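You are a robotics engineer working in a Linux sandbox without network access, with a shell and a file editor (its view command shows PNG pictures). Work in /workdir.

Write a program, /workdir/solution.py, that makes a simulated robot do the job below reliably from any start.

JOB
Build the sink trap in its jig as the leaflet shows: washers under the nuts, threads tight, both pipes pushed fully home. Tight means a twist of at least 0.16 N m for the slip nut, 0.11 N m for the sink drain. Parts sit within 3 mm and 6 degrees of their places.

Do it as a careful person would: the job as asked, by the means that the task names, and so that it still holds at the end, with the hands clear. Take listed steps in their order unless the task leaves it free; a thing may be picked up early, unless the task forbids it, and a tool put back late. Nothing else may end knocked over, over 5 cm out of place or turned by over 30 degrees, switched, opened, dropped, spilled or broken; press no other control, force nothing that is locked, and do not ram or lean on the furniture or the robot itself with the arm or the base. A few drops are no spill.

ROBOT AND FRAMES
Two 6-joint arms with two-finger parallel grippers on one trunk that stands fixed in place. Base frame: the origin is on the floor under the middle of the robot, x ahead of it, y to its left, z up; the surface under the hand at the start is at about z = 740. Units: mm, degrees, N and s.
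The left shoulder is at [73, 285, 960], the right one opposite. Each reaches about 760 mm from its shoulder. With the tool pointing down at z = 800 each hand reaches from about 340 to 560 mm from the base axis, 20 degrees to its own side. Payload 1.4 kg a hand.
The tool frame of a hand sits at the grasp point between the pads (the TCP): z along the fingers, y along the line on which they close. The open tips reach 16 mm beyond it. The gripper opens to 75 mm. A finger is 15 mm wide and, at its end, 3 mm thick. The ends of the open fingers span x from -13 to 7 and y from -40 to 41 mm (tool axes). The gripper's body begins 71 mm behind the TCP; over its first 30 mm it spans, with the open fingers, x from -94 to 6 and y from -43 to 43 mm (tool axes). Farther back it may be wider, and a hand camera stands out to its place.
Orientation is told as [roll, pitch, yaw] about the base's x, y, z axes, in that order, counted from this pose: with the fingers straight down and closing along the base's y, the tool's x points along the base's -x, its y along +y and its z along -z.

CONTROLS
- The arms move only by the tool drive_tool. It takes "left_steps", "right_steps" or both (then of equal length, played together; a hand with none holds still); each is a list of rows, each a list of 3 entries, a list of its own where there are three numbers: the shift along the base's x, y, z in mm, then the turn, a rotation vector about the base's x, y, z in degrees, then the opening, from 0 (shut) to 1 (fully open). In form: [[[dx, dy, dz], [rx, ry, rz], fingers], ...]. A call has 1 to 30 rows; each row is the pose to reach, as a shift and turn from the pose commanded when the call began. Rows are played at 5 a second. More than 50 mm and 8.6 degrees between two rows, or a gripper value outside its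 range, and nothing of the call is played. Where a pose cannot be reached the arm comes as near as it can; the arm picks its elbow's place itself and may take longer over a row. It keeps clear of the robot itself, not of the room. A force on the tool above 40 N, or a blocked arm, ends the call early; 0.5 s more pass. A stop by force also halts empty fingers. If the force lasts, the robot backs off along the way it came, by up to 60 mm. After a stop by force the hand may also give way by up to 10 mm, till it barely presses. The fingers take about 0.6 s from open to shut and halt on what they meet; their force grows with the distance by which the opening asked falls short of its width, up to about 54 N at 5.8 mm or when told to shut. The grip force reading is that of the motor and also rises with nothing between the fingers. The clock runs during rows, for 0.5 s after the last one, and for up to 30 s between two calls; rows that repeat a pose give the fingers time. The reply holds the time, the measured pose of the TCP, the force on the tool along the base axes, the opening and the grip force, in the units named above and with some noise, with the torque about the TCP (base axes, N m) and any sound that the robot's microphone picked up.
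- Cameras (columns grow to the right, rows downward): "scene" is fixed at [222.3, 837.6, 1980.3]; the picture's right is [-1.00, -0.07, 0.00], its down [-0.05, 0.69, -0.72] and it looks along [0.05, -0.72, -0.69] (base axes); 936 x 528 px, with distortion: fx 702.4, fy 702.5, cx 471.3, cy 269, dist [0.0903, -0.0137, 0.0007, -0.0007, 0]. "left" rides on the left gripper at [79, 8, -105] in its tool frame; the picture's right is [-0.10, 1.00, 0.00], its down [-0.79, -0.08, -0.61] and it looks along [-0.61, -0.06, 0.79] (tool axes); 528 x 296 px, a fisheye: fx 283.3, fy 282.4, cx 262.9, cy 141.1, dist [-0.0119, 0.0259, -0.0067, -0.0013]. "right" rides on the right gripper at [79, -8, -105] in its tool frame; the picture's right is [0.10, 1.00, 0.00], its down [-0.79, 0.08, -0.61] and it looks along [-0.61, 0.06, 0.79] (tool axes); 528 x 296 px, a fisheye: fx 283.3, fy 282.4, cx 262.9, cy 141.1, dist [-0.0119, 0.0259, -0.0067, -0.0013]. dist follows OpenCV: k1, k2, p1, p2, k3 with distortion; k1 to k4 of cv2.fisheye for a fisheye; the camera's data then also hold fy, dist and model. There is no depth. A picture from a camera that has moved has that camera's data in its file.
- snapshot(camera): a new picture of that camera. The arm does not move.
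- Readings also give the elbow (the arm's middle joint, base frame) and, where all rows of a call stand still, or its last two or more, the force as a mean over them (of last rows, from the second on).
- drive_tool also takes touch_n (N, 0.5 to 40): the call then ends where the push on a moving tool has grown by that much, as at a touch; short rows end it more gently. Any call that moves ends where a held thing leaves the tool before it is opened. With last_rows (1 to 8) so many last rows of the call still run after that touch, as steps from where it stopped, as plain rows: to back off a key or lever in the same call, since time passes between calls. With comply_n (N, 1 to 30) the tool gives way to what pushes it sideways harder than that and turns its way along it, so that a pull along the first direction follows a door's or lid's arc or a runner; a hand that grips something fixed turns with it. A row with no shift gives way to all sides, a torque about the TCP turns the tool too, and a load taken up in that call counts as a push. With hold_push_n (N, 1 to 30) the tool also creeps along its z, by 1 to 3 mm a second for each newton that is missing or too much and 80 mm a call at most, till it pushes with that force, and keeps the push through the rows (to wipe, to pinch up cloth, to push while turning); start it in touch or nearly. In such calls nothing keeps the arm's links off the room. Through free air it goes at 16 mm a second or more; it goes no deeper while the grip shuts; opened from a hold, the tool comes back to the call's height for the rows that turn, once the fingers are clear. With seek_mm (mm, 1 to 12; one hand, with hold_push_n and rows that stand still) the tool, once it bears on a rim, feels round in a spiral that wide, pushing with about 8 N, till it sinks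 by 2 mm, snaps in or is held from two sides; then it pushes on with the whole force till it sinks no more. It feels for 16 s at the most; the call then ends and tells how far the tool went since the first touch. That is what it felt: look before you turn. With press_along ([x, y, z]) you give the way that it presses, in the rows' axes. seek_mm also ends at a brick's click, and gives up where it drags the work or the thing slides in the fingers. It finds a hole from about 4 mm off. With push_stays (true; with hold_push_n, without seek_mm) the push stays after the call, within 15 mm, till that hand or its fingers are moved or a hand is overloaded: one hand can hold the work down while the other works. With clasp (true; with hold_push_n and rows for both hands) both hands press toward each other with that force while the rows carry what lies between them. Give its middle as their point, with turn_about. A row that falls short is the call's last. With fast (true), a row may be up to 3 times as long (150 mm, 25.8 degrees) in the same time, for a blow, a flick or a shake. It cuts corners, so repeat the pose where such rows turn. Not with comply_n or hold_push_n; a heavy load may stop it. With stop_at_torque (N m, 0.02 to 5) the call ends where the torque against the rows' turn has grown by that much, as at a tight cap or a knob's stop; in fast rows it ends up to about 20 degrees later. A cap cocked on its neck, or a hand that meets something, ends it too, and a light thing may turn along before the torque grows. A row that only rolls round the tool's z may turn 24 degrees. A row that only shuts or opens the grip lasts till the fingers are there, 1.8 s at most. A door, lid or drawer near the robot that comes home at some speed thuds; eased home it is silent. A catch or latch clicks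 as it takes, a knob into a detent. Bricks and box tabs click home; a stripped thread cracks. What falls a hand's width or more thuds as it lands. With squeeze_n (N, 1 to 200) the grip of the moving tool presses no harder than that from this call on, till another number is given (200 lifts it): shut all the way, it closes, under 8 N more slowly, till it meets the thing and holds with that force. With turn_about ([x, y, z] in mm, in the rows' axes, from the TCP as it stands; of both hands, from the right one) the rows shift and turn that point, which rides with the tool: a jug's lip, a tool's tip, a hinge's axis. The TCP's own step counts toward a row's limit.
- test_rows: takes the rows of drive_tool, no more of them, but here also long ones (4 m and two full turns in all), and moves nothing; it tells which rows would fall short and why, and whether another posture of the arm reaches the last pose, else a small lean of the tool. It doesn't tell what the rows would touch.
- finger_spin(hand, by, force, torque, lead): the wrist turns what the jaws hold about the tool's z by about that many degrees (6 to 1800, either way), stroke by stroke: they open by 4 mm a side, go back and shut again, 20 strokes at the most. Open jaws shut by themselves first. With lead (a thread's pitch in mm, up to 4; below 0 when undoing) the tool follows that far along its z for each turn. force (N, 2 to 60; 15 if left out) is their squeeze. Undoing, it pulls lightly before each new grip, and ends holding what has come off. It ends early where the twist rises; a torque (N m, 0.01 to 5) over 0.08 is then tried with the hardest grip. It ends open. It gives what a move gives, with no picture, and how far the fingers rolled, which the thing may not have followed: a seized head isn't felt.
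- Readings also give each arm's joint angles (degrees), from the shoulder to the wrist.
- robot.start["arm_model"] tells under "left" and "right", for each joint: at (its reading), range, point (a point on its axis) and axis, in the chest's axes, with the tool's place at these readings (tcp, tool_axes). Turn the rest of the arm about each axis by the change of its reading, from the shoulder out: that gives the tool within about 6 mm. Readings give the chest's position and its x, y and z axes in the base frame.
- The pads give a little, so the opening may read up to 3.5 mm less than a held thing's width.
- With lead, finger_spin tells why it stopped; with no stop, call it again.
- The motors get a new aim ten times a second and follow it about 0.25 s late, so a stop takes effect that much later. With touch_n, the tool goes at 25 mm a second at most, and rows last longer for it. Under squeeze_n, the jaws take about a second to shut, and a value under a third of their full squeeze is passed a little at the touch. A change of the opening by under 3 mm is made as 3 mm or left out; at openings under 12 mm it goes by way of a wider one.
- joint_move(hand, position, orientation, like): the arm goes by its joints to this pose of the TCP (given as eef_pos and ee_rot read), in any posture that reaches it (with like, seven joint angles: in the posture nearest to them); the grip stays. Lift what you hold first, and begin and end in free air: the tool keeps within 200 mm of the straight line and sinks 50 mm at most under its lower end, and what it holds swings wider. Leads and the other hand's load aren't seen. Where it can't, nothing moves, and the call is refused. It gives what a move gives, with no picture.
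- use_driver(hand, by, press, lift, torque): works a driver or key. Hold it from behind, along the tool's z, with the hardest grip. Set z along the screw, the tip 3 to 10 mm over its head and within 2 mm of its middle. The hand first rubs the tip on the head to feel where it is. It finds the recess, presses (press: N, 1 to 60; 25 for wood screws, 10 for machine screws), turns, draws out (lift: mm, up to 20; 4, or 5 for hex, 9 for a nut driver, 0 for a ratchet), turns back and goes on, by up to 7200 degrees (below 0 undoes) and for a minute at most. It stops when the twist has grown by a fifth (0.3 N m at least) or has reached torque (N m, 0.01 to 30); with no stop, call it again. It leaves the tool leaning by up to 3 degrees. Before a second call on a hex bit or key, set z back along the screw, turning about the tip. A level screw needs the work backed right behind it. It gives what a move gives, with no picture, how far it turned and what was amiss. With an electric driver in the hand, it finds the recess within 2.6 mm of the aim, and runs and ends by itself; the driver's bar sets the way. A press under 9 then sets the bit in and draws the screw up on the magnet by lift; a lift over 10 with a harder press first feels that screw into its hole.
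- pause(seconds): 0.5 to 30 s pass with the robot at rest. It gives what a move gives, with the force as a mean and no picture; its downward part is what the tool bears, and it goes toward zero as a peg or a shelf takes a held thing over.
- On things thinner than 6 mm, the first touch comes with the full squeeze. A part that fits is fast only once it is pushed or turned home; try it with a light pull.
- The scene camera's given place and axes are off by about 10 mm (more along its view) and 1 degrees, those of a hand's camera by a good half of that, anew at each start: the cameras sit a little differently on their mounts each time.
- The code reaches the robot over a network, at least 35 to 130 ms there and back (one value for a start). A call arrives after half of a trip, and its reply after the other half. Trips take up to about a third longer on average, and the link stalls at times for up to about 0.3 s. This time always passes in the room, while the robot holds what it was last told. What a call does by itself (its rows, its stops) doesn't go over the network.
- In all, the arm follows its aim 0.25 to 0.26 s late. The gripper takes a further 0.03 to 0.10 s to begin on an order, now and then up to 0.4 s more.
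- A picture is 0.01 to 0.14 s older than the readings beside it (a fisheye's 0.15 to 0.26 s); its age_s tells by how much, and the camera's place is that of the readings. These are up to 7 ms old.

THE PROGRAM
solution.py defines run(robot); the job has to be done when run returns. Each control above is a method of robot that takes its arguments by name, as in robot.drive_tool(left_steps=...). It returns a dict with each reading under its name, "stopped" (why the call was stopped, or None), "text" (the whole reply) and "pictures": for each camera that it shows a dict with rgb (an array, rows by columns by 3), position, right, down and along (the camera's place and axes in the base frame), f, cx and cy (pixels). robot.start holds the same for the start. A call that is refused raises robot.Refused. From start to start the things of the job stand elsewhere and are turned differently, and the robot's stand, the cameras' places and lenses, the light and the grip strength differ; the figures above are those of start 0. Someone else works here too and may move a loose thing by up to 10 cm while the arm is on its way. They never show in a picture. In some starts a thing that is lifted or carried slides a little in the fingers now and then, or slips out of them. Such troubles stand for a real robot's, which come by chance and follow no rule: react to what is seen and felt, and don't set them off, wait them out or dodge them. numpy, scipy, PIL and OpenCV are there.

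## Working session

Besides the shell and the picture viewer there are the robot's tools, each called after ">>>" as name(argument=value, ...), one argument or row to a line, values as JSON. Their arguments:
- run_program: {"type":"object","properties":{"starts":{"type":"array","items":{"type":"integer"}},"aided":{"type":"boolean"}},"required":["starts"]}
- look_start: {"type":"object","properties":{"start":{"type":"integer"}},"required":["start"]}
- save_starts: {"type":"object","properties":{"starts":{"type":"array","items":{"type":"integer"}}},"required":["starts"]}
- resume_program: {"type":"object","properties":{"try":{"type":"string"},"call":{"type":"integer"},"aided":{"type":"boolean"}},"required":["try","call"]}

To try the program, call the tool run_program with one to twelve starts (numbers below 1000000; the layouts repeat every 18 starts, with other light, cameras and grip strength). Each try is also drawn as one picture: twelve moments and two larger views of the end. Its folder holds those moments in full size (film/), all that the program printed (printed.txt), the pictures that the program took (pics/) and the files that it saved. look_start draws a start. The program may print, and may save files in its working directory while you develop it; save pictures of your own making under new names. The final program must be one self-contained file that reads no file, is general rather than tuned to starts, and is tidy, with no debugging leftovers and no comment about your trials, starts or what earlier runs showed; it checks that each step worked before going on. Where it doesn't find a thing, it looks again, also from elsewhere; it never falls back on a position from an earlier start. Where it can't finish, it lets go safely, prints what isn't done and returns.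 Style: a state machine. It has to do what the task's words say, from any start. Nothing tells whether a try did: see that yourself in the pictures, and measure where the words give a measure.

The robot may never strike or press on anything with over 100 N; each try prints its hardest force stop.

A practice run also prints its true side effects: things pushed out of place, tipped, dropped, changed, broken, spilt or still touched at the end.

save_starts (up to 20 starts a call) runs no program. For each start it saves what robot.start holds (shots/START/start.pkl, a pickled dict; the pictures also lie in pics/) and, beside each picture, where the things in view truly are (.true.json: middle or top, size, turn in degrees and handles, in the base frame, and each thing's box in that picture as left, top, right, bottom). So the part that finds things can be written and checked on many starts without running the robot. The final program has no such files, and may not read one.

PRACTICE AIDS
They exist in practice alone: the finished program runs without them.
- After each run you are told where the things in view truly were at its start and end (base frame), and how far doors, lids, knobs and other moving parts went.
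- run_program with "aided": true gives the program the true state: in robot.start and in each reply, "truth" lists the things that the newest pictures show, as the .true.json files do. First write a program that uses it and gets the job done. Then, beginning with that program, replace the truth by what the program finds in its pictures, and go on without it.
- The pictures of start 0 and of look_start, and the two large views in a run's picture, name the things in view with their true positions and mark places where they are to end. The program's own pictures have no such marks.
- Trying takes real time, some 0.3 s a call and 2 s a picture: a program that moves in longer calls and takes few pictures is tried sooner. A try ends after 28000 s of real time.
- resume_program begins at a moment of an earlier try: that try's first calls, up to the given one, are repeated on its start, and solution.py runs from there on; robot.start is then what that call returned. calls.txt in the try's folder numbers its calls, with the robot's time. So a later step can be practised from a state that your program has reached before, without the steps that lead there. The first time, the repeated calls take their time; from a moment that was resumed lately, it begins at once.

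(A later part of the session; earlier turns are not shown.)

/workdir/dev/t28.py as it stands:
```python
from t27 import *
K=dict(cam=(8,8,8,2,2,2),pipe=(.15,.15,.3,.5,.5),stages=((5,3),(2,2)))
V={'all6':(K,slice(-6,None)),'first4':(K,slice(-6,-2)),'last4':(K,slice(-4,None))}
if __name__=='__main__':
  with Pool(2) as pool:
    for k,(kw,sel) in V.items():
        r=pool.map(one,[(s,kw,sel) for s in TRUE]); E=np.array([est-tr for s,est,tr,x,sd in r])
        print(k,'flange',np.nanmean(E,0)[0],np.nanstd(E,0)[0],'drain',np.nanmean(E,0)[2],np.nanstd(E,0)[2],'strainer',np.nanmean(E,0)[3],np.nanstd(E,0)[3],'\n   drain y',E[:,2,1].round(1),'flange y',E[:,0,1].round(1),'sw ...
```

```bash
cd /workdir/src; cat f_arm.py; sed -n 1,60p d_hand.py; sed -n 118,130p m_bench.py
```

```text
# ---------------------------------------------------------------- moving an arm

HOME = np.array([0.0, -12.0, 97.0, 70.0, 90.0, 0.0])
JOINT_SETS = np.array([[(k >> j) & 1 for j in range(6)] for k in range(64)], float)


class Trouble(Exception):
    """A step did not work out; the message says how."""


class Arm:
    """One arm. Its joints stick within a dead band round their command, so it is commanded joint by joint."""
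    JERK = np.array([0.12, 0.18, 0.28, 0.18, 0.1, 0.1])
    PULL = np.array([0.35, 0.4, 0.3, 0.3, 0.28, 0.32])
    SHAKE = np.array([[0, 1, -1, 0, 1, 0], [1, 0, 0, 1, 0, 1], [0, -1, 1, 0, -1, 0], [-1, 0, 0, -1, 0, -1]])

    def __init__(self, robot, name, arms):
        self.robot, self.name, self.arms = robot, name, arms
        self.side = 1 if name == 'right' else -1
        self.links = Kinematics(self.side)
        self.errors, self.drift = np.zeros(len(ARM_ERROR_SPREAD)), np.zeros(6)
        self.seat = nominal_seat(self.side)
        self.fingers, self.squeeze = 1.0, 200.0
        self.held, self.hold, self.width = None, IDENTITY, 0.0
        self.bias, self.more_band, self.more_tap = np.array([0, 0.07, -0.2, 0, 0, 0]), np.zeros(6), np.zeros((2, 6))
        self.heard = ''
        self.read(robot.start)
        self.lose_step()

    @property
    def other(self):
        return next(arm for arm in self.arms if arm is not self)

    def read(self, reply):
        told = shift(reply[self.name + '_eef_pos'])
        told[:3, :3] = Rotation.from_euler('xyz', reply[self.name + '_ee_rot'], degrees=True).as_matrix()
        q, noise = np.delete(np.array(reply[self.name + '_joint angles'], float), 2), np.repeat([0.05, 0.03], 3)
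        miss, J = difference(self.links.tool(q), told @ TOOL_DOWN) / noise, self.links.jacobian(q, told[:3, 3]) / noise[:, None]
        self.q = q + np.linalg.solve(J.T @ J + np.eye(6) / 0.03 ** 2, J.T @ miss)
        self.opening = float(reply[self.name + '_gripper_width'])
        self.torque = np.array(reply[self.name + '_torque'], float)

    def call(self, control, **arguments):
        try:
            reply = getattr(self.robot, control)(**arguments)
        except self.robot.Refused as refusal:
            raise Trouble('the robot refused a move (%s)' % refusal)
        for arm in self.arms:
            arm.read(reply)
            if reply['stopped']:
                arm.lose_step()
        self.heard += str(reply.get('heard') or '')
        return reply

    def lose_step(self):
        """After a stop the robot takes the measured pose for the command, which is then known only roughly."""
        self.command, self.in_step, self.way = self.q, False, np.zeros(6)

    # -- where the hand is

    def true_joints(self, q, lead=0.0):
        return q + self.drift + arm_bends(self.errors, self.links.gravity(q), lead)

    def joints(self):
        """How the joints truly stand now."""
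        return self.true_joints(self.q, self.command - self.q)

    def tool(self):
        return self.links.tool(self.joints())

    def readings_for(self, q):
        """The readings at which the joints truly stand at q."""
        return 2 * q - self.true_joints(q, self.balance(q))

    def look(self):
        picture = HandPicture(self.robot.snapshot(camera=self.name)['pictures'][self.name], self)
        picture.place()
        return picture

    # -- commands

    def band(self, q):
        """How far the command runs ahead of joints that move."""
        return np.array([0.18, 0.13 * max(self.links.gravity(q)[1], 4.0), 0.9, 0.72, 0.68, 0.55]) + self.more_band

    def balance(self, q):
        """The lead of the command that just bears the arm and what it holds."""
        if self.held is None:
            return self.bias
        return self.bias + self.load_for(apply(self.links.tool(q) @ self.hold, self.held.shape.middle), self.held.weight * UP, q=q)

    def load_for(self, point, force, torque=(0, 0, 0), q=None):
        """The further lead with which the tool exerts a force (N) at a point, and a torque (N m)."""
        J = self.links.jacobian(self.q if q is None else q, point)
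        return (np.degrees(np.asarray(force) @ J[:3]) / 1000 + np.asarray(torque) @ J[3:]) / STIFFNESS

    def learn_lag(self, slid):
        """Learn from joints that have just slid through free air."""
        surprise = slid * (self.command - self.q - self.balance(self.q) - self.way * self.band(self.q))
        note('lag', self, slid)
        if self.in_step:
            self.bias = self.bias + 0.15 * np.clip(surprise, -0.8, 0.8)
            self.more_band = np.clip(self.more_band + 0.1 * self.way * np.clip(surprise, -0.8, 0.8), -0.4, 0.8)
        self.in_step &= norm(surprise) < 2.2

    def row_count(self, a, b):
        """How many rows it takes at least to go from one set of joint angles to another."""
        probe = self.links.tool(np.linspace(a, b, 9))
        steps = as_nudge(inv(probe[:-1]) @ probe[1:])
        return 8 * max(np.linalg.norm(steps[:, :3], axis=1).max() / 42, np.linalg.norm(steps[:, 3:], axis=1).max() / 7.8,
                       np.abs(b - a).max() / 80)

    def rows_to(self, commands):
        rows = [self.command]
        for command in np.clip(commands, JOINT_LOW, JOINT_HIGH):
            rows += list(np.linspace(rows[-1], command, int(self.row_count(rows[-1], command)) + 2)[1:])
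        return rows[1:]

    def eased(self, a, b):
        """The way from a to b, begun and ended gently, so that the arm does not swing."""
        count = self.row_count(a, b)
        speeds = np.sin(np.linspace(0, np.pi, int(1.15 * count + 2.2 * np.sqrt(count)) + 4)[1:-1]) ** 1.5
        speeds = np.minimum(speeds, 0.8 if count > 8 else 1.0)
        return list(a + np.outer(np.cumsum(speeds) / speeds.sum(), b - a))

    def play(self, commands, rest=1, **options):
        """Run through joint commands. Returns why the robot stopped early, or None."""
        rows = self.rows_to(list(commands) + [commands[-1]] * rest)
        while rows:
            batch, rows = rows[:30], rows[30:]
            origin = self.links.tool(self.command)
            steps = [difference(origin, T) for T in self.links.tool(np.array(batch))]
            steps = [[step[:3].tolist(), step[3:].tolist(), self.fingers] for step in steps]
            reply = self.call('drive_tool', squeeze_n=self.squeeze, **{self.name + '_steps': steps}, **options)
            self.command = batch[-1]
            stopped = reply['stopped'] or next((key for key in reply if 'out of reach' in key), None)
            if stopped:
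                self.lose_step()
                return stopped
        return None

    def jump(self, q):
        """Go by the robot's own joint move, after which the command is known exactly."""
        T = self.links.tool(q)
        angles = Rotation.from_matrix((T @ TOOL_DOWN)[:3, :3]).as_euler('xyz', degrees=True)
        reply = self.call('joint_move', hand=self.name, position=T[:3, 3].tolist(), orientation=angles.tolist(),
                          like=np.insert(q, 2, 0.0).tolist())
        if not reply['stopped']:
            self.command, self.in_step, self.way = np.array(q, float), True, np.zeros(6)

    def follow(self, path, rest=1, load=None, **options):
        """Take the joints along a path, leading each one by its lag, and by load(q) if that is given."""
        commands, here, command, way = [], self.q, self.command, self.way
        for q in path:
            moving = np.abs(q - here) > 0.15
            way, here = np.where(moving, np.sign(q - here), way), np.where(moving, q, here)
            lead = self.balance(q) + way * self.band(q)
            command = np.where(moving, q + lead, command) if load is None else here + lead + load(q)
            commands.append(command)
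        self.way = way
        return self.play(commands, rest, **options)

    def joints_for(self, poses, point):
        """True joint angles for poses of the tool that are near the present one."""
        offset = self.joints() - self.readings_for(self.joints())
        path = [self.links.nearest(T, point, JOINT_LOW + offset + 0.5, JOINT_HIGH + offset - 0.5) for T in poses]
        if any(q is None for q in path):
            raise Trouble('the %s arm cannot reach that far' % self.name)

    def glide(self, goal, pace=10.0, point=(0, 0, 0), force=None, **options):
        """Take a point of the tool in a straight line to where it is at the pose `goal`, by `pace` mm a row at most."""
        def load(q):
            return self.load_for(apply(self.links.tool(q), point), force, q=q)

        start, goal = self.tool() @ shift(point), goal @ shift(point)
        way = difference(start, goal)
        count = int(1.5 * max(norm(way[:3]), 2 * norm(way[3:])) / pace) + 2
        poses = np.array([displaced(start, way * share) for share in (1 - np.cos(np.linspace(0, np.pi, count + 1)[1:])) / 2])
        path = self.joints_for(poses @ inv(shift(point)), point) - self.joints() + self.readings_for(self.joints())
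        return self.follow(path, load=None if force is None else load, **options)

    def least_pull(self, way):
        """The short pull, in these directions, that only just stirs the joints."""
        return way * (1.4 * self.band(self.q) + self.PULL + self.more_tap[(way > 0).astype(int), range(6)])

    def shake(self, goals, point, forces):
        """Draw the tool toward poses while tapping all joints to and fro, so that none sticks and the hand yields like a spring.

        There is one round of taps for each pose, with a force that the tool is to exert at a point.
        """
        path = self.joints_for(goals, apply(inv(self.tool()), point))
        path += np.linspace(self.joints() - path[0], 0, len(path) + 1)[1:]
        levels = [self.readings_for(q) + self.balance(q) + self.load_for(point, force) for q, force in zip(path, forces)]
        self.way = np.zeros(6)
        return self.play([level + self.least_pull(way) for level in levels for way in self.SHAKE] + levels[-1:], rest=0)

    def tap(self, change, load=0.0, free=True):
        """Move joints a little by a short pull, after which none is left on the verge of slipping."""
        before, way, size = self.joints(), np.sign(change), np.abs(change)
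        side, level = (way > 0).astype(int), self.readings_for(before) + self.balance(self.q) + load
        stopped = self.play([level + self.least_pull(way) + change + 0.4 * way * (1 - np.exp(-size / 0.7)), level + change], rest=0)
        moved = way * (self.joints() - before)
        lesson = np.where(moved < 0.06, 0.1 + 0.4 * np.minimum(size, 0.6), 0.35 * np.clip(size - moved, -0.8, 0.5))
        self.more_tap[side, range(6)] = np.clip(self.more_tap[side, range(6)] + free * np.abs(way) * lesson, -1.2, 1.5)
        self.way = np.zeros(6)
        note('tap', self, change, self.joints() - before)
        return stopped

    def best_change(self, miss, point, weights):
        """The joint changes expected to leave the least weighted miss, given that a joint that moves also jerks."""
        A, b = weights @ self.links.jacobian(self.joints(), point), weights @ miss
        B, noise = A * JOINT_SETS[:, None], np.sum(A * A, 0)
        changes = np.linalg.solve(B.swapaxes(1, 2) @ B + np.diag(0.02 + 0.02 * noise), (b @ B)[..., None])[..., 0] * JOINT_SETS
        left = np.sum((changes @ A.T - b) ** 2, 1) + (0.6 * self.JERK ** 2 * JOINT_SETS + 0.05 * changes ** 2) @ noise
        return changes[np.argmin(left)]

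    def settle(self, goal, aim, tries=8):
        """Bring the tool to a pose as closely as the aim asks. Returns the weighted miss that is left."""
        for attempt in range(tries + 1):
            miss, point = aim.miss(self.tool(), goal)
            left = norm(aim.weights @ miss)
            if left < 1.0 or attempt == tries:
                break
            change = self.best_change(miss, point, aim.weights)
            if not change.any():
                break
            far = attempt < 3 and left > 3 and np.abs(self.links.joints(goal) - self.joints()).max() > 4.5
            if self.glide(goal, pace=4, point=aim.point) if far else self.tap(change):
                raise Trouble('the %s hand ran into something' % self.name)
        return left

    def pressing(self, point, force, torque=(0, 0, 0)):
        """The command with which the tool, where it stands, exerts a force at a point, and a torque."""
        load = self.load_for(point, force, torque)
        return self.q + self.balance(self.q) + load + 0.7 * np.clip(load / 0.5, -1, 1) * self.band(self.q)

    def can_keep(self, command):
        """Whether the robot lets the arm stay this far behind its command."""
        lead = difference(self.links.tool(self.q), self.links.tool(command))
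        return norm(lead[:3]) < 135 and norm(lead[3:]) < 27

    def relax(self, rows=2):
        """Stop pressing."""
        self.way = np.zeros(6)
        return self.play(np.linspace(self.command, self.readings_for(self.joints()) + self.balance(self.q), rows + 1)[1:], rest=0)

    def grip(self, opening=0.0, squeeze=200.0):
        self.fingers, self.squeeze = float(np.clip(opening / FULL_OPENING, 0, 1)), squeeze
        return self.play([self.command], rest=2)


class Aim:
    """How exactly a point of the tool is to be placed: across and along an axis, in tilt and in spin about the axis."""

    def __init__(self, point=(0, 0, 0), axis=UP, across=1.0, along=1.0, tilt=1.5, spin=3.0):
        self.point = np.array(point, float)
        on = np.outer(unit(axis), unit(axis))
        self.weights = np.zeros((6, 6))
        self.weights[:3, :3] = on / along + (np.eye(3) - on) / across
        self.weights[3:, 3:] = on / spin + (np.eye(3) - on) / tilt

    def miss(self, tool, goal):
        here = tool @ shift(self.point)
        return difference(here, goal @ shift(self.point)), here[:3, 3]


class HandPicture(Picture):
    """A hand camera's picture, with the state of the arm that took it."""

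    def __init__(self, data, arm):
        super().__init__(data)
        self.arm, self.q, self.lead, self.opening = arm, arm.q, arm.command - arm.q, arm.opening
        self.whole, self.hues, self.kind, self.other_q = self.free, None, None, arm.other.q

    def place(self):
        """Work out the camera's pose, and which pixels the gripper covers, from the present calibration."""
        self.tool = self.arm.links.tool(self.arm.true_joints(self.q, self.lead))
        self.pose = self.tool @ self.arm.seat
        covered = np.zeros(self.whole.shape, np.uint8)
        for block in hand_blocks(self.arm.side, self.opening):
            for corners in block[ConvexHull(block, qhull_options='QJ').simplices]:
                self.paint(covered, apply(inv(self.arm.seat), corners), 1)
        self.free = self.whole & (cv2.dilate(covered, np.ones((5, 5), np.uint8)) == 0)


# ---------------------------------------------------------------- the gripper
# Finger points are (x, u, z) in the tool's frame, with u counted outward from the pad.

FULL_OPENING = 75.0
FINGER_TIP = [(-17.6, 0.5, 1.9), (-4.4, 0.1, 14.5), (7.4, 0.5, 16.0), (6.5, 3.0, 14.5), (6.65, 7.65, -12.5)]
FINGER_EDGES = {-1: [(-46.6, 1.9, -35.6)] + FINGER_TIP + [(6.4, 23.7, -50.1), (3.8, 25.7, -63.0)],
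                1: [(-55.2, 1.8, -46.2)] + FINGER_TIP + [(7.1, 24.7, -55.1), (6.8, 25.0, -62.0)]}
SLIDER_EDGES = ([(7.25, -8.0, -64.9), (7.25, -33.0, -64.9)], [(3.3, -35.3, -65.1), (1.5, -35.3, -71.7)])
FINGER_BALLS = np.array([  # x, u, z, radius
    (5.3, 1.6, 14.3, 1.7), (1.0, 1.6, 14.0, 1.7), (-3.2, 1.6, 13.3, 1.7),
    (4.8, 2.1, 9.5, 2.2), (-1.5, 2.1, 9.0, 2.2), (-7.5, 2.1, 8.0, 2.2),
    (4.3, 2.7, 3.0, 2.7), (-5.0, 2.7, 2.5, 2.7), (-14.0, 2.7, 1.5, 2.7),
    (3.6, 3.5, -5.0, 3.5), (-8.0, 3.5, -5.0, 3.5), (-19.0, 3.5, -5.5, 3.5),
    (2.5, 4.6, -15.0, 4.7), (-11.0, 4.6, -15.0, 4.7), (-25.0, 4.6, -15.0, 4.7),
    (0.5, 7.0, -27.0, 7.5), (-16.0, 7.0, -27.0, 7.5), (-32.0, 7.0, -27.0, 7.5),
    (-2.0, 10.5, -41.0, 10.5), (-21.0, 10.5, -41.0, 10.5), (-40.0, 10.5, -41.0, 10.5),
    (-3.0, 14.0, -57.0, 14.0), (-29.0, 14.0, -57.0, 14.0), (-55.0, 14.0, -57.0, 14.0), (-78.0, 13.0, -68.0, 15.0)])
BODY_BALLS = np.array([(x, y, -78.0, 17.0) for x in (-82, -56, -30, -4) for y in (-32, -11, 11, 32)]
                      + [(-44, 0, -105, 36), (-44, 0, -135, 36), (15, 0, -118, 15), (42, 0, -118, 14), (62, 0, -116, 14)])


def finger_points(points, side, finger, opening):
    P = np.array(points, float)
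    P[..., 1] = side * finger * (P[..., 1] + opening / 2)
    return P


def nominal_seat(side):
    """The hand camera's pose in the tool's frame, as designed."""
    return shift(79, -8 * side, -105) @ rot_z(90 - 5.6 * side) @ rot_x(-37.75)


def finger_shape(side, opening):
    lines = [finger_points(FINGER_EDGES[finger], side, finger, opening) for finger in (-1, 1)]
    lines += [finger_points(edge, side, -1, opening) for edge in SLIDER_EDGES]
    return Shape([Lines(*map(list, lines))], (0, 0, -20), 1.0)


def hand_blocks(side, opening):
    """Corners of convex blocks that cover what the hand's own camera sees of it."""
    blocks = [[(x, y, z) for x in (-94, 9) for y in (-47, 47) for z in (-71, -100)],
              finger_points([(x, u, z) for x in (-15, 7.5) for u in (-35.5, 25) for z in (-64.8, -80)], side, -1, opening),
              finger_points([(x, u, z) for x in (-94, -70) for u in (-35.5, 25) for z in (-64.8, -80)], side, 1, opening)]
    for finger, edge in FINGER_EDGES.items():
        blocks.append(finger_points(FINGER_TIP, side, finger, opening))
        upper = edge[:2] + edge[5:] + [(-70, 2, -63), (-70, 25, -63), (7, 25, -72), (7, 3, -63)]
        blocks.append(finger_points(upper, side, finger, opening))
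    return [np.array(block, float) for block in blocks]


@functools.lru_cache(maxsize=200)
def hand_balls(side, opening):
    """Balls (x, y, z, radius) that cover the gripper and its camera."""
    fingers = [finger_points(FINGER_BALLS, side, finger, opening) for finger in (-1, 1)]
    return np.vstack(fingers + [BODY_BALLS, [(83, -8 * side, -110, 24)]])
                break
        else:
            raise Trouble('there is no free way for the %s arm' % arm.name)
        note('path', arm, path, room, slope)
        for via in path:
            self.get_in_step(arm)
            before = arm.q
            if arm.follow(arm.eased(arm.q, arm.readings_for(via)), rest=int(via is path[-1])):
                raise Trouble('the %s arm was stopped on its way' % arm.name)
        arm.learn_lag(np.abs(arm.q - before) > 3)
        self.get_in_step(arm)

    def get_in_step(self, arm):
```

```bash
cd /workdir/dev; sed -n 120,188p ../src/b_shapes.py; grep -n "WASHER\|GASKET\|FLANGE\|STRAINER" ../src/g_models.py; grep -n "Trouble" ../runs/079_start214/printed.txt | head -20; grep -n "def colours" -A22 ../src/i_find.py
```

```text
        return np.maximum(np.hypot(np.hypot(x, y) - self.bend, P[..., 2]) - self.radius, beyond)

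    def surface(self, step):
        section = apply(shift(self.bend, 0, 0) @ rot_x(90), circle_edge(self.radius, 0, step)[0])
        angles = np.linspace(0, np.degrees(self.sweep), int((self.bend + self.radius) * self.sweep / step) + 2)
        return apply(rot_z(angles), section).reshape(-1, 3)

    def edges(self, eye, step):
        n = max(4, int(self.bend * self.sweep / step))
        a = (np.arange(n + 1) + 0.5) * self.sweep / (n + 1)
        out = np.stack([np.cos(a), np.sin(a), 0 * a], 1)
        u, v = out @ eye - self.bend, eye[2]
        cosine = self.radius / np.hypot(u, v)
        edges = []
        for side in (-1, 1):
            b = np.arctan2(v, u) + side * np.arccos(np.minimum(cosine, 1))
            P = out * (self.bend + self.radius * np.cos(b))[:, None] + UP * (self.radius * np.sin(b))[:, None]
            smooth = (cosine < 0.8) & (np.linalg.norm(np.gradient(P, axis=0), axis=1) < 2.5 * step)
            edges.append((P[smooth], unit(np.gradient(P, axis=0))[smooth]))
        return join_edges(edges)


class Shape:
    """Solids, each at its pose, within a bounding ball. hue is its colour, if that tells it from all else."""

    def __init__(self, solids, middle, radius, grain=0.8, hue=None):
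        self.solids = [s if isinstance(s, tuple) else (s, None) for s in solids]
        self.middle, self.radius, self.grain, self.hue = np.array(middle, float), radius, grain, hue
        self.surfaces = {}

    def distance(self, P):
        d = np.full(P.shape[:-1], 1e3)
        for solid, T in self.solids:
            d = np.minimum(d, solid.distance(P if T is None else apply(inv(T), P)))
        return d

    def surface(self, step):
        if step not in self.surfaces:
            P = np.vstack([solid.surface(step) if T is None else apply(T, solid.surface(step)) for solid, T in self.solids])
            outermost = np.argsort(-np.linalg.norm(P - self.middle, axis=1))
            self.surfaces[step] = P[outermost[np.unique(np.round(P[outermost] / step), axis=0, return_index=True)[1]]]
        return self.surfaces[step]

    def edges(self, eye, step):
        edges = []
        for solid, T in self.solids:
            if T is None:
                edges.append(solid.edges(eye, step))
            else:
                P, along = solid.edges(apply(inv(T), eye), step)
                edges.append((apply(T, P), along @ T[:3, :3].T))
        return join_edges(edges)

    def hides(self, P, eye, margin=-0.25):
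        """Which of the points this shape hides from the eye."""
        ray, length = unit(eye - P), np.linalg.norm(eye - P, axis=1)
        nearest = np.einsum('ij,ij->i', self.middle - P, ray)
        chord = self.radius ** 2 - (np.sum((self.middle - P) ** 2, 1) - nearest ** 2)
        half = np.sqrt(np.maximum(chord, 0))
        t, end = np.maximum(nearest - half, 0.6), np.minimum(nearest + half, length)
        hidden = np.zeros(len(P), bool)
        live = np.flatnonzero((chord > 0) & (t < end))
        strides = np.arange(6) * self.grain
        while len(live):
            d = self.distance(P[live, None] + ray[live, None] * (t[live, None] + strides)[..., None])
            hidden[live] = d.min(1) < margin
            t[live] += strides[-1] + np.maximum(d[:, -1] - margin, self.grain)
            live = live[~hidden[live] & (t[live] < end[live])]
        return hidden
55:FLANGE = turned_shape([(17.6, 0), (29, 0), (29, 8.8), (25.5, 13), (21.5, 16), (17.6, 16)], [0, 1, 2, 5])
56:WASHER = turned_shape([(16.5, 0), (18.1, 0), (19, 9.8), (16.5, 9.8)], [0, 1, 2, 3], BLUE)
57:GASKET = turned_shape([(10.6, 0), (13, 0), (13, 7.3), (16, 7.3), (16, 9.8), (10.6, 9.8)], [0, 1, 3, 4, 5], RED)
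58:STRAINER = turned_shape([(0, 0), (16.5, 0), (16.5, 12), (21, 12), (21, 13.5), (3, 13.5), (3, 21), (6.3, 21), (6.3, 31.5),
5:Trouble: the fingers did not close on the slip washer.
6:Trouble: the slip washer is not in the trap.
7:Trouble: the slip washer was not found.
8:Trouble: the slip washer is not in the trap.
9:Trouble: the slip washer was not found.
10:Trouble: the slip washer is not in the trap.
11:Trouble: the slip washer was not found.
12:Trouble: the slip washer is not in the trap.
13:Trouble: the slip washer was not found.
```

```bash
cd /workdir/dev; time python t28.py 2>&1 | tail -8; cat sheet.py; ls ../runs/079_start214/pics | grep -E "^(55[0-9]|57[0-9]|58[0-9])_.*png" | tr '\n' ' '
```

```text
all6 flange [-0.14  0.22 -0.51] [0.3  0.4  0.37] drain [ 0.09 -0.31 -0.24] [0.25 0.3  0.31] strainer [-0.12 -0.22  0.72] [0.43 0.32 0.27] 
   drain y [ 0.2 -0.9 -0.2 -0.6  0.1 -0.3 -0.6 -0.4 -0.1 -0.3 -0.4] flange y [-0.4 -0.2  0.4  0.2  0.7  0.2  0.2  0.3  0.2 -0.2  1.1] swing [-0.   1.1  0.4  0.2  0.8  1.1  1.3  0.8 -0.9 -0.3  0.3] yaw [-0.1 -0.2 -0.1 -0.  -0.1 -0.2  0.   0.3 -0.  -0.1 -0. ]
first4 flange [-0.11  0.34 -0.5 ] [0.33 0.58 0.39] drain [-0.01 -0.32 -0.15] [0.29 0.29 0.34] strainer [-0.12 -0.13  0.66] [0.41 0.44 0.16] 
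   drain y [ 0.  -1.   0.  -0.5 -0.1 -0.5 -0.4 -0.5 -0.2 -0.3 -0. ] flange y [-0.3 -0.1  0.6  0.2  0.6  0.2  0.2  0.2  0.4 -0.3  1.9] swing [ 0.1  1.3  0.4  0.2  0.9  1.2  1.5  0.7 -0.8 -0.4  0.9] yaw [-0.1 -0.2 -0.1  0.  -0.1 -0.1 -0.1  0.3 -0.  -0.1 -0.1]
last4 flange [-0.15  0.2  -0.48] [0.32 0.29 0.4 ] drain [ 0.01 -0.26 -0.25] [0.29 0.28 0.32] strainer [-0.22 -0.27  0.72] [0.44 0.25 0.35] 
   drain y [ 0.1 -0.8 -0.1 -0.7  0.1 -0.2 -0.4 -0.1 -0.1 -0.3 -0.3] flange y [-0.4 -0.   0.5  0.2  0.5  0.3  0.2  0.4  0.2 -0.2  0.6] swing [-0.   1.1  0.5  0.4  0.8  1.1  1.3  1.  -0.8 -0.3  0.3] yaw [-0.1 -0.2 -0.2 -0.1 -0.2 -0.2  0.1  0.2 -0.  -0.1 -0.2]
import sys,glob,os
from PIL import Image, ImageDraw
def pics(run):
    return sorted(glob.glob('/workdir/runs/%s/pics/*.png'%run),key=lambda s:int(os.path.basename(s).split('_')[0]))
def sheet(fs,out,cols=3,scale=1.0):
    w,h=int(528*scale),int(296*scale)
    W=Image.new('RGB',(w*cols,h*((len(fs)+cols-1)//cols)))
    for i,f in enumerate(fs):
        im=Image.open(f).convert('RGB').resize((w,h)); ImageDraw.Draw(im).text((3,3),os.path.basename(f),fill=(255,255,0))
        W.paste(im,(w*(i%cols),h*(i//cols)))
    W.save(out)
if __name__=='__main__':
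    fs=pics(sys.argv[1]); fs=eval('fs[%s]'%sys.argv[2])
    sheet(fs,'/tmp/sheet.png',int(sys.argv[3]) if len(sys.argv)>3 else 3,float(sys.argv[4]) if len(sys.argv)>4 else 1.0)
554_left.png 556_left.png 571_right.png 575_left.png 577_left.png 579_left.png 582_left.png 584_left.png 586_left.png 589_right.png 
real	0m22.589s
user	0m39.610s
sys	0m0.703s
```

```bash
cd /workdir/runs; for d in $(ls -d 06[6-9]_* 07[0-8]_* 2>/dev/null); do f=$(ls $d/log.txt $d/*/log.txt 2>/dev/null | head -1); [ -n "$f" ] && { s=$(awk '/STATE push_home wall/{on=1} /STATE examine wall/{on=0} on && (/ spin /){printf "%s ", $NF} on && /push 4/{printf "| "}' $f); [ -n "$s" ] && echo "$d $s"; }; done | head -50; ls 077* -d | head; ls $(ls -d 077* | head -1)
```

```text
070_start101 -0.15 | 
070_start103 -0.99 -0.27 | 
070_start107 -0.43 | 
070_start65 -0.33 | 
070_start91 0.01 | 
070_start92 -0.25 | 
070_start93 -0.38 | 
070_start95 0.42 | 
070_start96 -0.63 | 
070_start97 -2.32 -1.38 -0.11 | 
070_start98 -0.88 -0.55 | 
072_start108 0.57 | 0.52 
072_start109 -0.52 | -0.48 
072_start111 0.27 | 0.96 0.51 
072_start112 -6.33 0.67 | | -0.76 | -0.34 
072_start113 0.06 | 0.41 
072_start114 -0.03 | -0.06 
072_start115 -1.31 -0.36 | -0.34 
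072_start117 0.92 0.22 | 0.1 
072_start118 -0.57 | -2.33 -1.42 -1.3 -1.1 -0.93 -0.89 -0.82 -0.89 
072_start125 -0.14 | 0.03 
072_start135 0.1 | 1.03 0.89 0.83 0.81 0.86 0.76 
072_start153 -0.43 | -0.11 
073_start164 -0.15 | -0.15 
073_start167 -0.01 | 0.19 
073_start170 -2.28 0.96 0.48 | 5.61 4.35 4.19 4.28 4.27 4.12 3.99 3.84 
073_start171 -0.56 | -0.72 
073_start172 -0.17 | -0.27 
073_start173 -1.74 -0.28 | -0.73 
073_start175 0.31 | 1.39 1.18 1.07 1.32 1.59 1.59 1.56 1.96 
073_start176 -0.04 | -1.26 -0.72 
073_start177 -0.29 | -0.63 
073_start178 -0.46 | | -1.23 -0.8 | -1.02 -0.99 -1.01 -0.97 -0.94 -0.96 -0.86 -0.88 
073_start179 3.09 0.45 | 0.3 
077_start181 1.08 0.14 | 4.53 3.9 4.22 4.28 4.24 4.33 4.48 4.28 
077_start182 -0.82 -0.18 | 0.15 
077_start183 -1.27 -0.31 | -0.31 
077_start184 -0.99 -0.97 -0.32 | | -1.5 0.05 | 0.57 
077_start185 -0.7 | -0.54 
077_start186 -0.48 | -1.3 6.44 5.51 4.74 5.02 4.47 4.4 4.15 
077_start187 -1.83 -0.18 | -0.22 
077_start188 -2.61 0.09 | 0.15 
077_start189 -0.57 | -0.98 -0.85 -0.97 -1.02 -0.85 -0.83 -0.83 -0.85 
077_start190 2.29 -0.0 | -0.52 
077_start191 -0.53 | -0.25 
077_start180
077_start181
077_start182
077_start183
077_start184
077_start185
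077_start186
077_start187
077_start188
077_start189
calls.txt
ck_0_survey.pkl
ck_1079_recover.pkl
ck_1080_examine.pkl
ck_1090_give_up.pkl
ck_1092_finish.pkl
ck_133_choose.pkl
ck_133_foresee.pkl
ck_133_handle.pkl
ck_133_plan.pkl
ck_149_handle.pkl
ck_149_plan.pkl
ck_171_bring.pkl
ck_171_plan.pkl
ck_175_cradle.pkl
ck_195_examine.pkl
ck_200_choose.pkl
ck_200_handle.pkl
ck_200_plan.pkl
ck_216_bring.pkl
ck_216_plan.pkl
ck_220_drop_in.pkl
ck_244_examine.pkl
ck_248_choose.pkl
ck_248_handle.pkl
ck_248_plan.pkl
ck_263_bring.pkl
ck_263_plan.pkl
ck_264_recover.pkl
ck_265_plan.pkl
ck_265_search.pkl
ck_358_handle.pkl
ck_358_plan.pkl
ck_373_bring.pkl
ck_373_plan.pkl
ck_377_drop_in.pkl
ck_399_examine.pkl
ck_403_choose.pkl
ck_403_handle.pkl
ck_403_plan.pkl
ck_418_bring.pkl
ck_418_plan.pkl
ck_421_set_on_thread.pkl
ck_443_tighten.pkl
ck_512_choose.pkl
ck_512_examine.pkl
ck_517_choose.pkl
ck_517_handle.pkl
ck_517_plan.pkl
ck_532_bring.pkl
ck_532_plan.pkl
ck_537_set_on_thread.pkl
ck_587_tighten.pkl
ck_670_choose.pkl
ck_670_examine.pkl
ck_670_look_for_thread.pkl
ck_670_plan.pkl
ck_676_handle.pkl
ck_676_plan.pkl
ck_690_handle.pkl
ck_690_plan.pkl
ck_692_recover.pkl
ck_693_plan.pkl
ck_693_search.pkl
ck_73_take_stock.pkl
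ck_785_recover.pkl
ck_786_examine.pkl
ck_797_recover.pkl
ck_798_plan.pkl
ck_798_search.pkl
ck_884_recover.pkl
ck_885_examine.pkl
ck_894_recover.pkl
ck_895_plan.pkl
ck_895_search.pkl
ck_981_recover.pkl
ck_982_examine.pkl
ck_993_recover.pkl
ck_994_plan.pkl
ck_994_search.pkl
film
film.png
g
lag.txt
log.txt
pics
printed.txt
solution.py
```

```bash
cd /workdir/runs; for d in 073_start170 077_start181 077_start186 077_start189 077_start187; do echo == $d; awk '/STATE push_home wall/{on=1} /STATE examine wall/{on=0} on && (/ spin | push |grasp| roll /){print}' $d/log.txt | cut -c1-170 | head -16; done; diff ../bak/src_077/q_mate.py ../src/q_mate.py | head -120
```

```text
== 073_start170
819 grasp 389.37 right 19.56 32.0 0
838 spin -2.28
843 spin 0.96
845 spin 0.48
846 push 4.0 True [ 2. -0.  5.] [ 0.08  0.03 -0.03] 0.1 [ 0.4 -0.3 -0.4  0.  -0.1 -0. ]
847 push 8.0 True [ 4. -1. 11.] [ 0.05 -0.01 -0.02] 0.1 [ 0.6 -0.6 -1.2  0.1 -0.  -0.1]
849 push 12.0 True [ 2. -1. 15.] [ 0.21  0.03 -0.03] 0.16 [-0.2 -0.5 -0.4  0.3  0.1 -0. ]
850 push 16.0 True [ 2. -2. 18.] [0.26 0.02 0.02] 0.16 [-0.2 -0.8 -2.   0.5  0.2 -0. ]
852 push 20.0 True [ 2. -2. 22.] [ 0.2   0.   -0.05] 0.23 [-1.4  0.1 -2.1  0.1  0.4  0. ]
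854 spin 5.61
859 spin 4.35
862 spin 4.19
865 spin 4.28
868 spin 4.27
871 spin 4.12
874 spin 3.99
== 077_start181
1009 grasp 369.92 right 19.79 32.0 0
1031 spin 1.08
1036 spin 0.14
1037 push 4.0 True [-0. -1.  5.] [-0.02 -0.06  0.04] -0.08 [-0.1  1.2  0.5  0.1 -0.1  0.2]
1038 push 8.0 True [-1. -2.  8.] [ 0.07 -0.07 -0.01] -0.08 [ 0.3 -0.1  0.6  0.1 -0.1  0. ]
1040 push 12.0 True [ 3. -2. 15.] [-0.24 -0.04  0.05] -0.04 [ 0.2  0.4  0.1  0.4 -0.2 -0.1]
1041 push 16.0 True [ 1. -3. 19.] [-0.2  -0.03  0.02] -0.04 [-0.2  0.5  0.4  0.6 -0.2 -0. ]
1043 push 20.0 True [ 1. -3. 22.] [-0.18 -0.04  0.07] -0.0 [-1.1 -0.2 -1.4  0.2  0.2 -0. ]
1044 push 24.0 True [ 3. -3. 26.] [-0.19 -0.12  0.15] -0.0 [-0.8 -0.2 -2.   0.4  0.  -0.1]
1044 push 28.0 False [ 3. -3. 26.] [-0.19 -0.12  0.15] -0.0 [-0.8 -0.2 -2.   0.4  0.  -0.1]
1046 spin 4.53
1051 spin 3.9
1054 spin 4.22
1057 spin 4.28
1060 spin 4.24
1063 spin 4.33
== 077_start186
826 grasp 374.83 right 19.27 32.0 0
845 spin -0.48
846 push 4.0 True [-1.  0.  4.] [ 0.08 -0.03 -0.01] -0.35 [ 1.9 -1.4  1.  -0.1 -0.4 -0.1]
847 push 8.0 True [-2. -1.  8.] [ 0.14 -0.04 -0.01] -0.35 [ 2.  -1.1  1.7 -0.1 -0.5 -0.1]
849 push 12.0 True [ 0. -0. 13.] [ 0.32 -0.05 -0.01] -0.27 [-0.3  0.7  0.4  0.1 -0.   0.1]
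850 push 16.0 True [ 1. -2. 18.] [ 0.35 -0.07 -0.03] -0.27 [ 0.2  0.8  1.3  0.3 -0.2  0.1]
852 push 20.0 True [-2. -2. 20.] [ 0.31 -0.09 -0.01] -0.21 [ 0.3  0.3  0.   0.  -0.1 -0. ]
853 push 24.0 True [ 1. -3. 25.] [ 0.27 -0.1   0.05] -0.21 [ 0.  -0.6 -1.8 -0.1  0.2 -0.1]
853 push 28.0 False [ 1. -3. 25.] [ 0.27 -0.1   0.05] -0.21 [ 0.  -0.6 -1.8 -0.1  0.2 -0.1]
855 spin -1.3
860 spin 6.44
865 spin 5.51
870 spin 4.74
873 spin 5.02
878 spin 4.47
881 spin 4.4
== 077_start189
956 grasp 337.8 right 16.14 32.0 0
964 spin -0.57
965 push 4.0 True [-0. -1.  4.] [0.07 0.01 0.01] -2.23 [-0.   2.3 -0.  -0.1 -0.1  0.3]
966 push 8.0 True [ 3. -0. 13.] [0.25 0.06 0.04] -2.23 [ 0.5  1.6  0.2  0.1 -0.2  0.1]
968 push 12.0 True [-2. -2. 14.] [0.35 0.01 0.05] -2.01 [-0.   0.3 -0.4 -0.  -0.   0.1]
969 push 16.0 True [-2. -3. 16.] [0.4  0.   0.03] -2.01 [ 0.1  0.1 -0.2 -0.  -0.   0.1]
971 push 20.0 True [-3. -3. 21.] [0.52 0.02 0.05] -1.84 [ 0.5 -0.6 -1.2 -0.   0.1  0. ]
972 push 24.0 True [-2. -3. 25.] [0.51 0.05 0.06] -1.84 [-1.2 -0.8 -2.6 -0.   0.5 -0. ]
974 spin -0.98
979 spin -0.85
982 spin -0.97
985 spin -1.02
988 spin -0.85
991 spin -0.83
994 spin -0.83
997 spin -0.85
== 077_start187
850 grasp 360.15 left 26.17 32.0 0
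869 spin -1.83
872 spin -0.18
873 push 4.0 True [-4.  1.  3.] [-0.02 -0.03  0.04] -2.41 [ 1.4  1.8 -0.6  0.1 -0.2  0.1]
874 push 8.0 True [ 1. -2. 10.] [0.18 0.02 0.02] -2.41 [ 1.6  1.4 -0.3  0.2 -0.3  0.1]
876 push 12.0 True [-3. -0. 12.] [0.14 0.02 0.04] -2.28 [ 0.2  0.1 -0.4  0.2  0.1 -0.1]
877 push 16.0 True [-4. -2. 16.] [0.18 0.08 0.06] -2.28 [ 0.3 -0.1 -0.9  0.3  0.1 -0.3]
879 push 20.0 True [-2. -3. 20.] [0.25 0.06 0.16] -2.29 [ 0.  -0.8 -2.1  0.2  0.1 -0.3]
880 push 24.0 True [-2. -3. 25.] [0.14 0.1  0.06] -2.29 [ 0.2 -1.  -3.   0.3  0.3 -0.3]
882 spin -0.22
882 roll [-1.2  -5.37]
884 roll [-1.28 -0.36]
```

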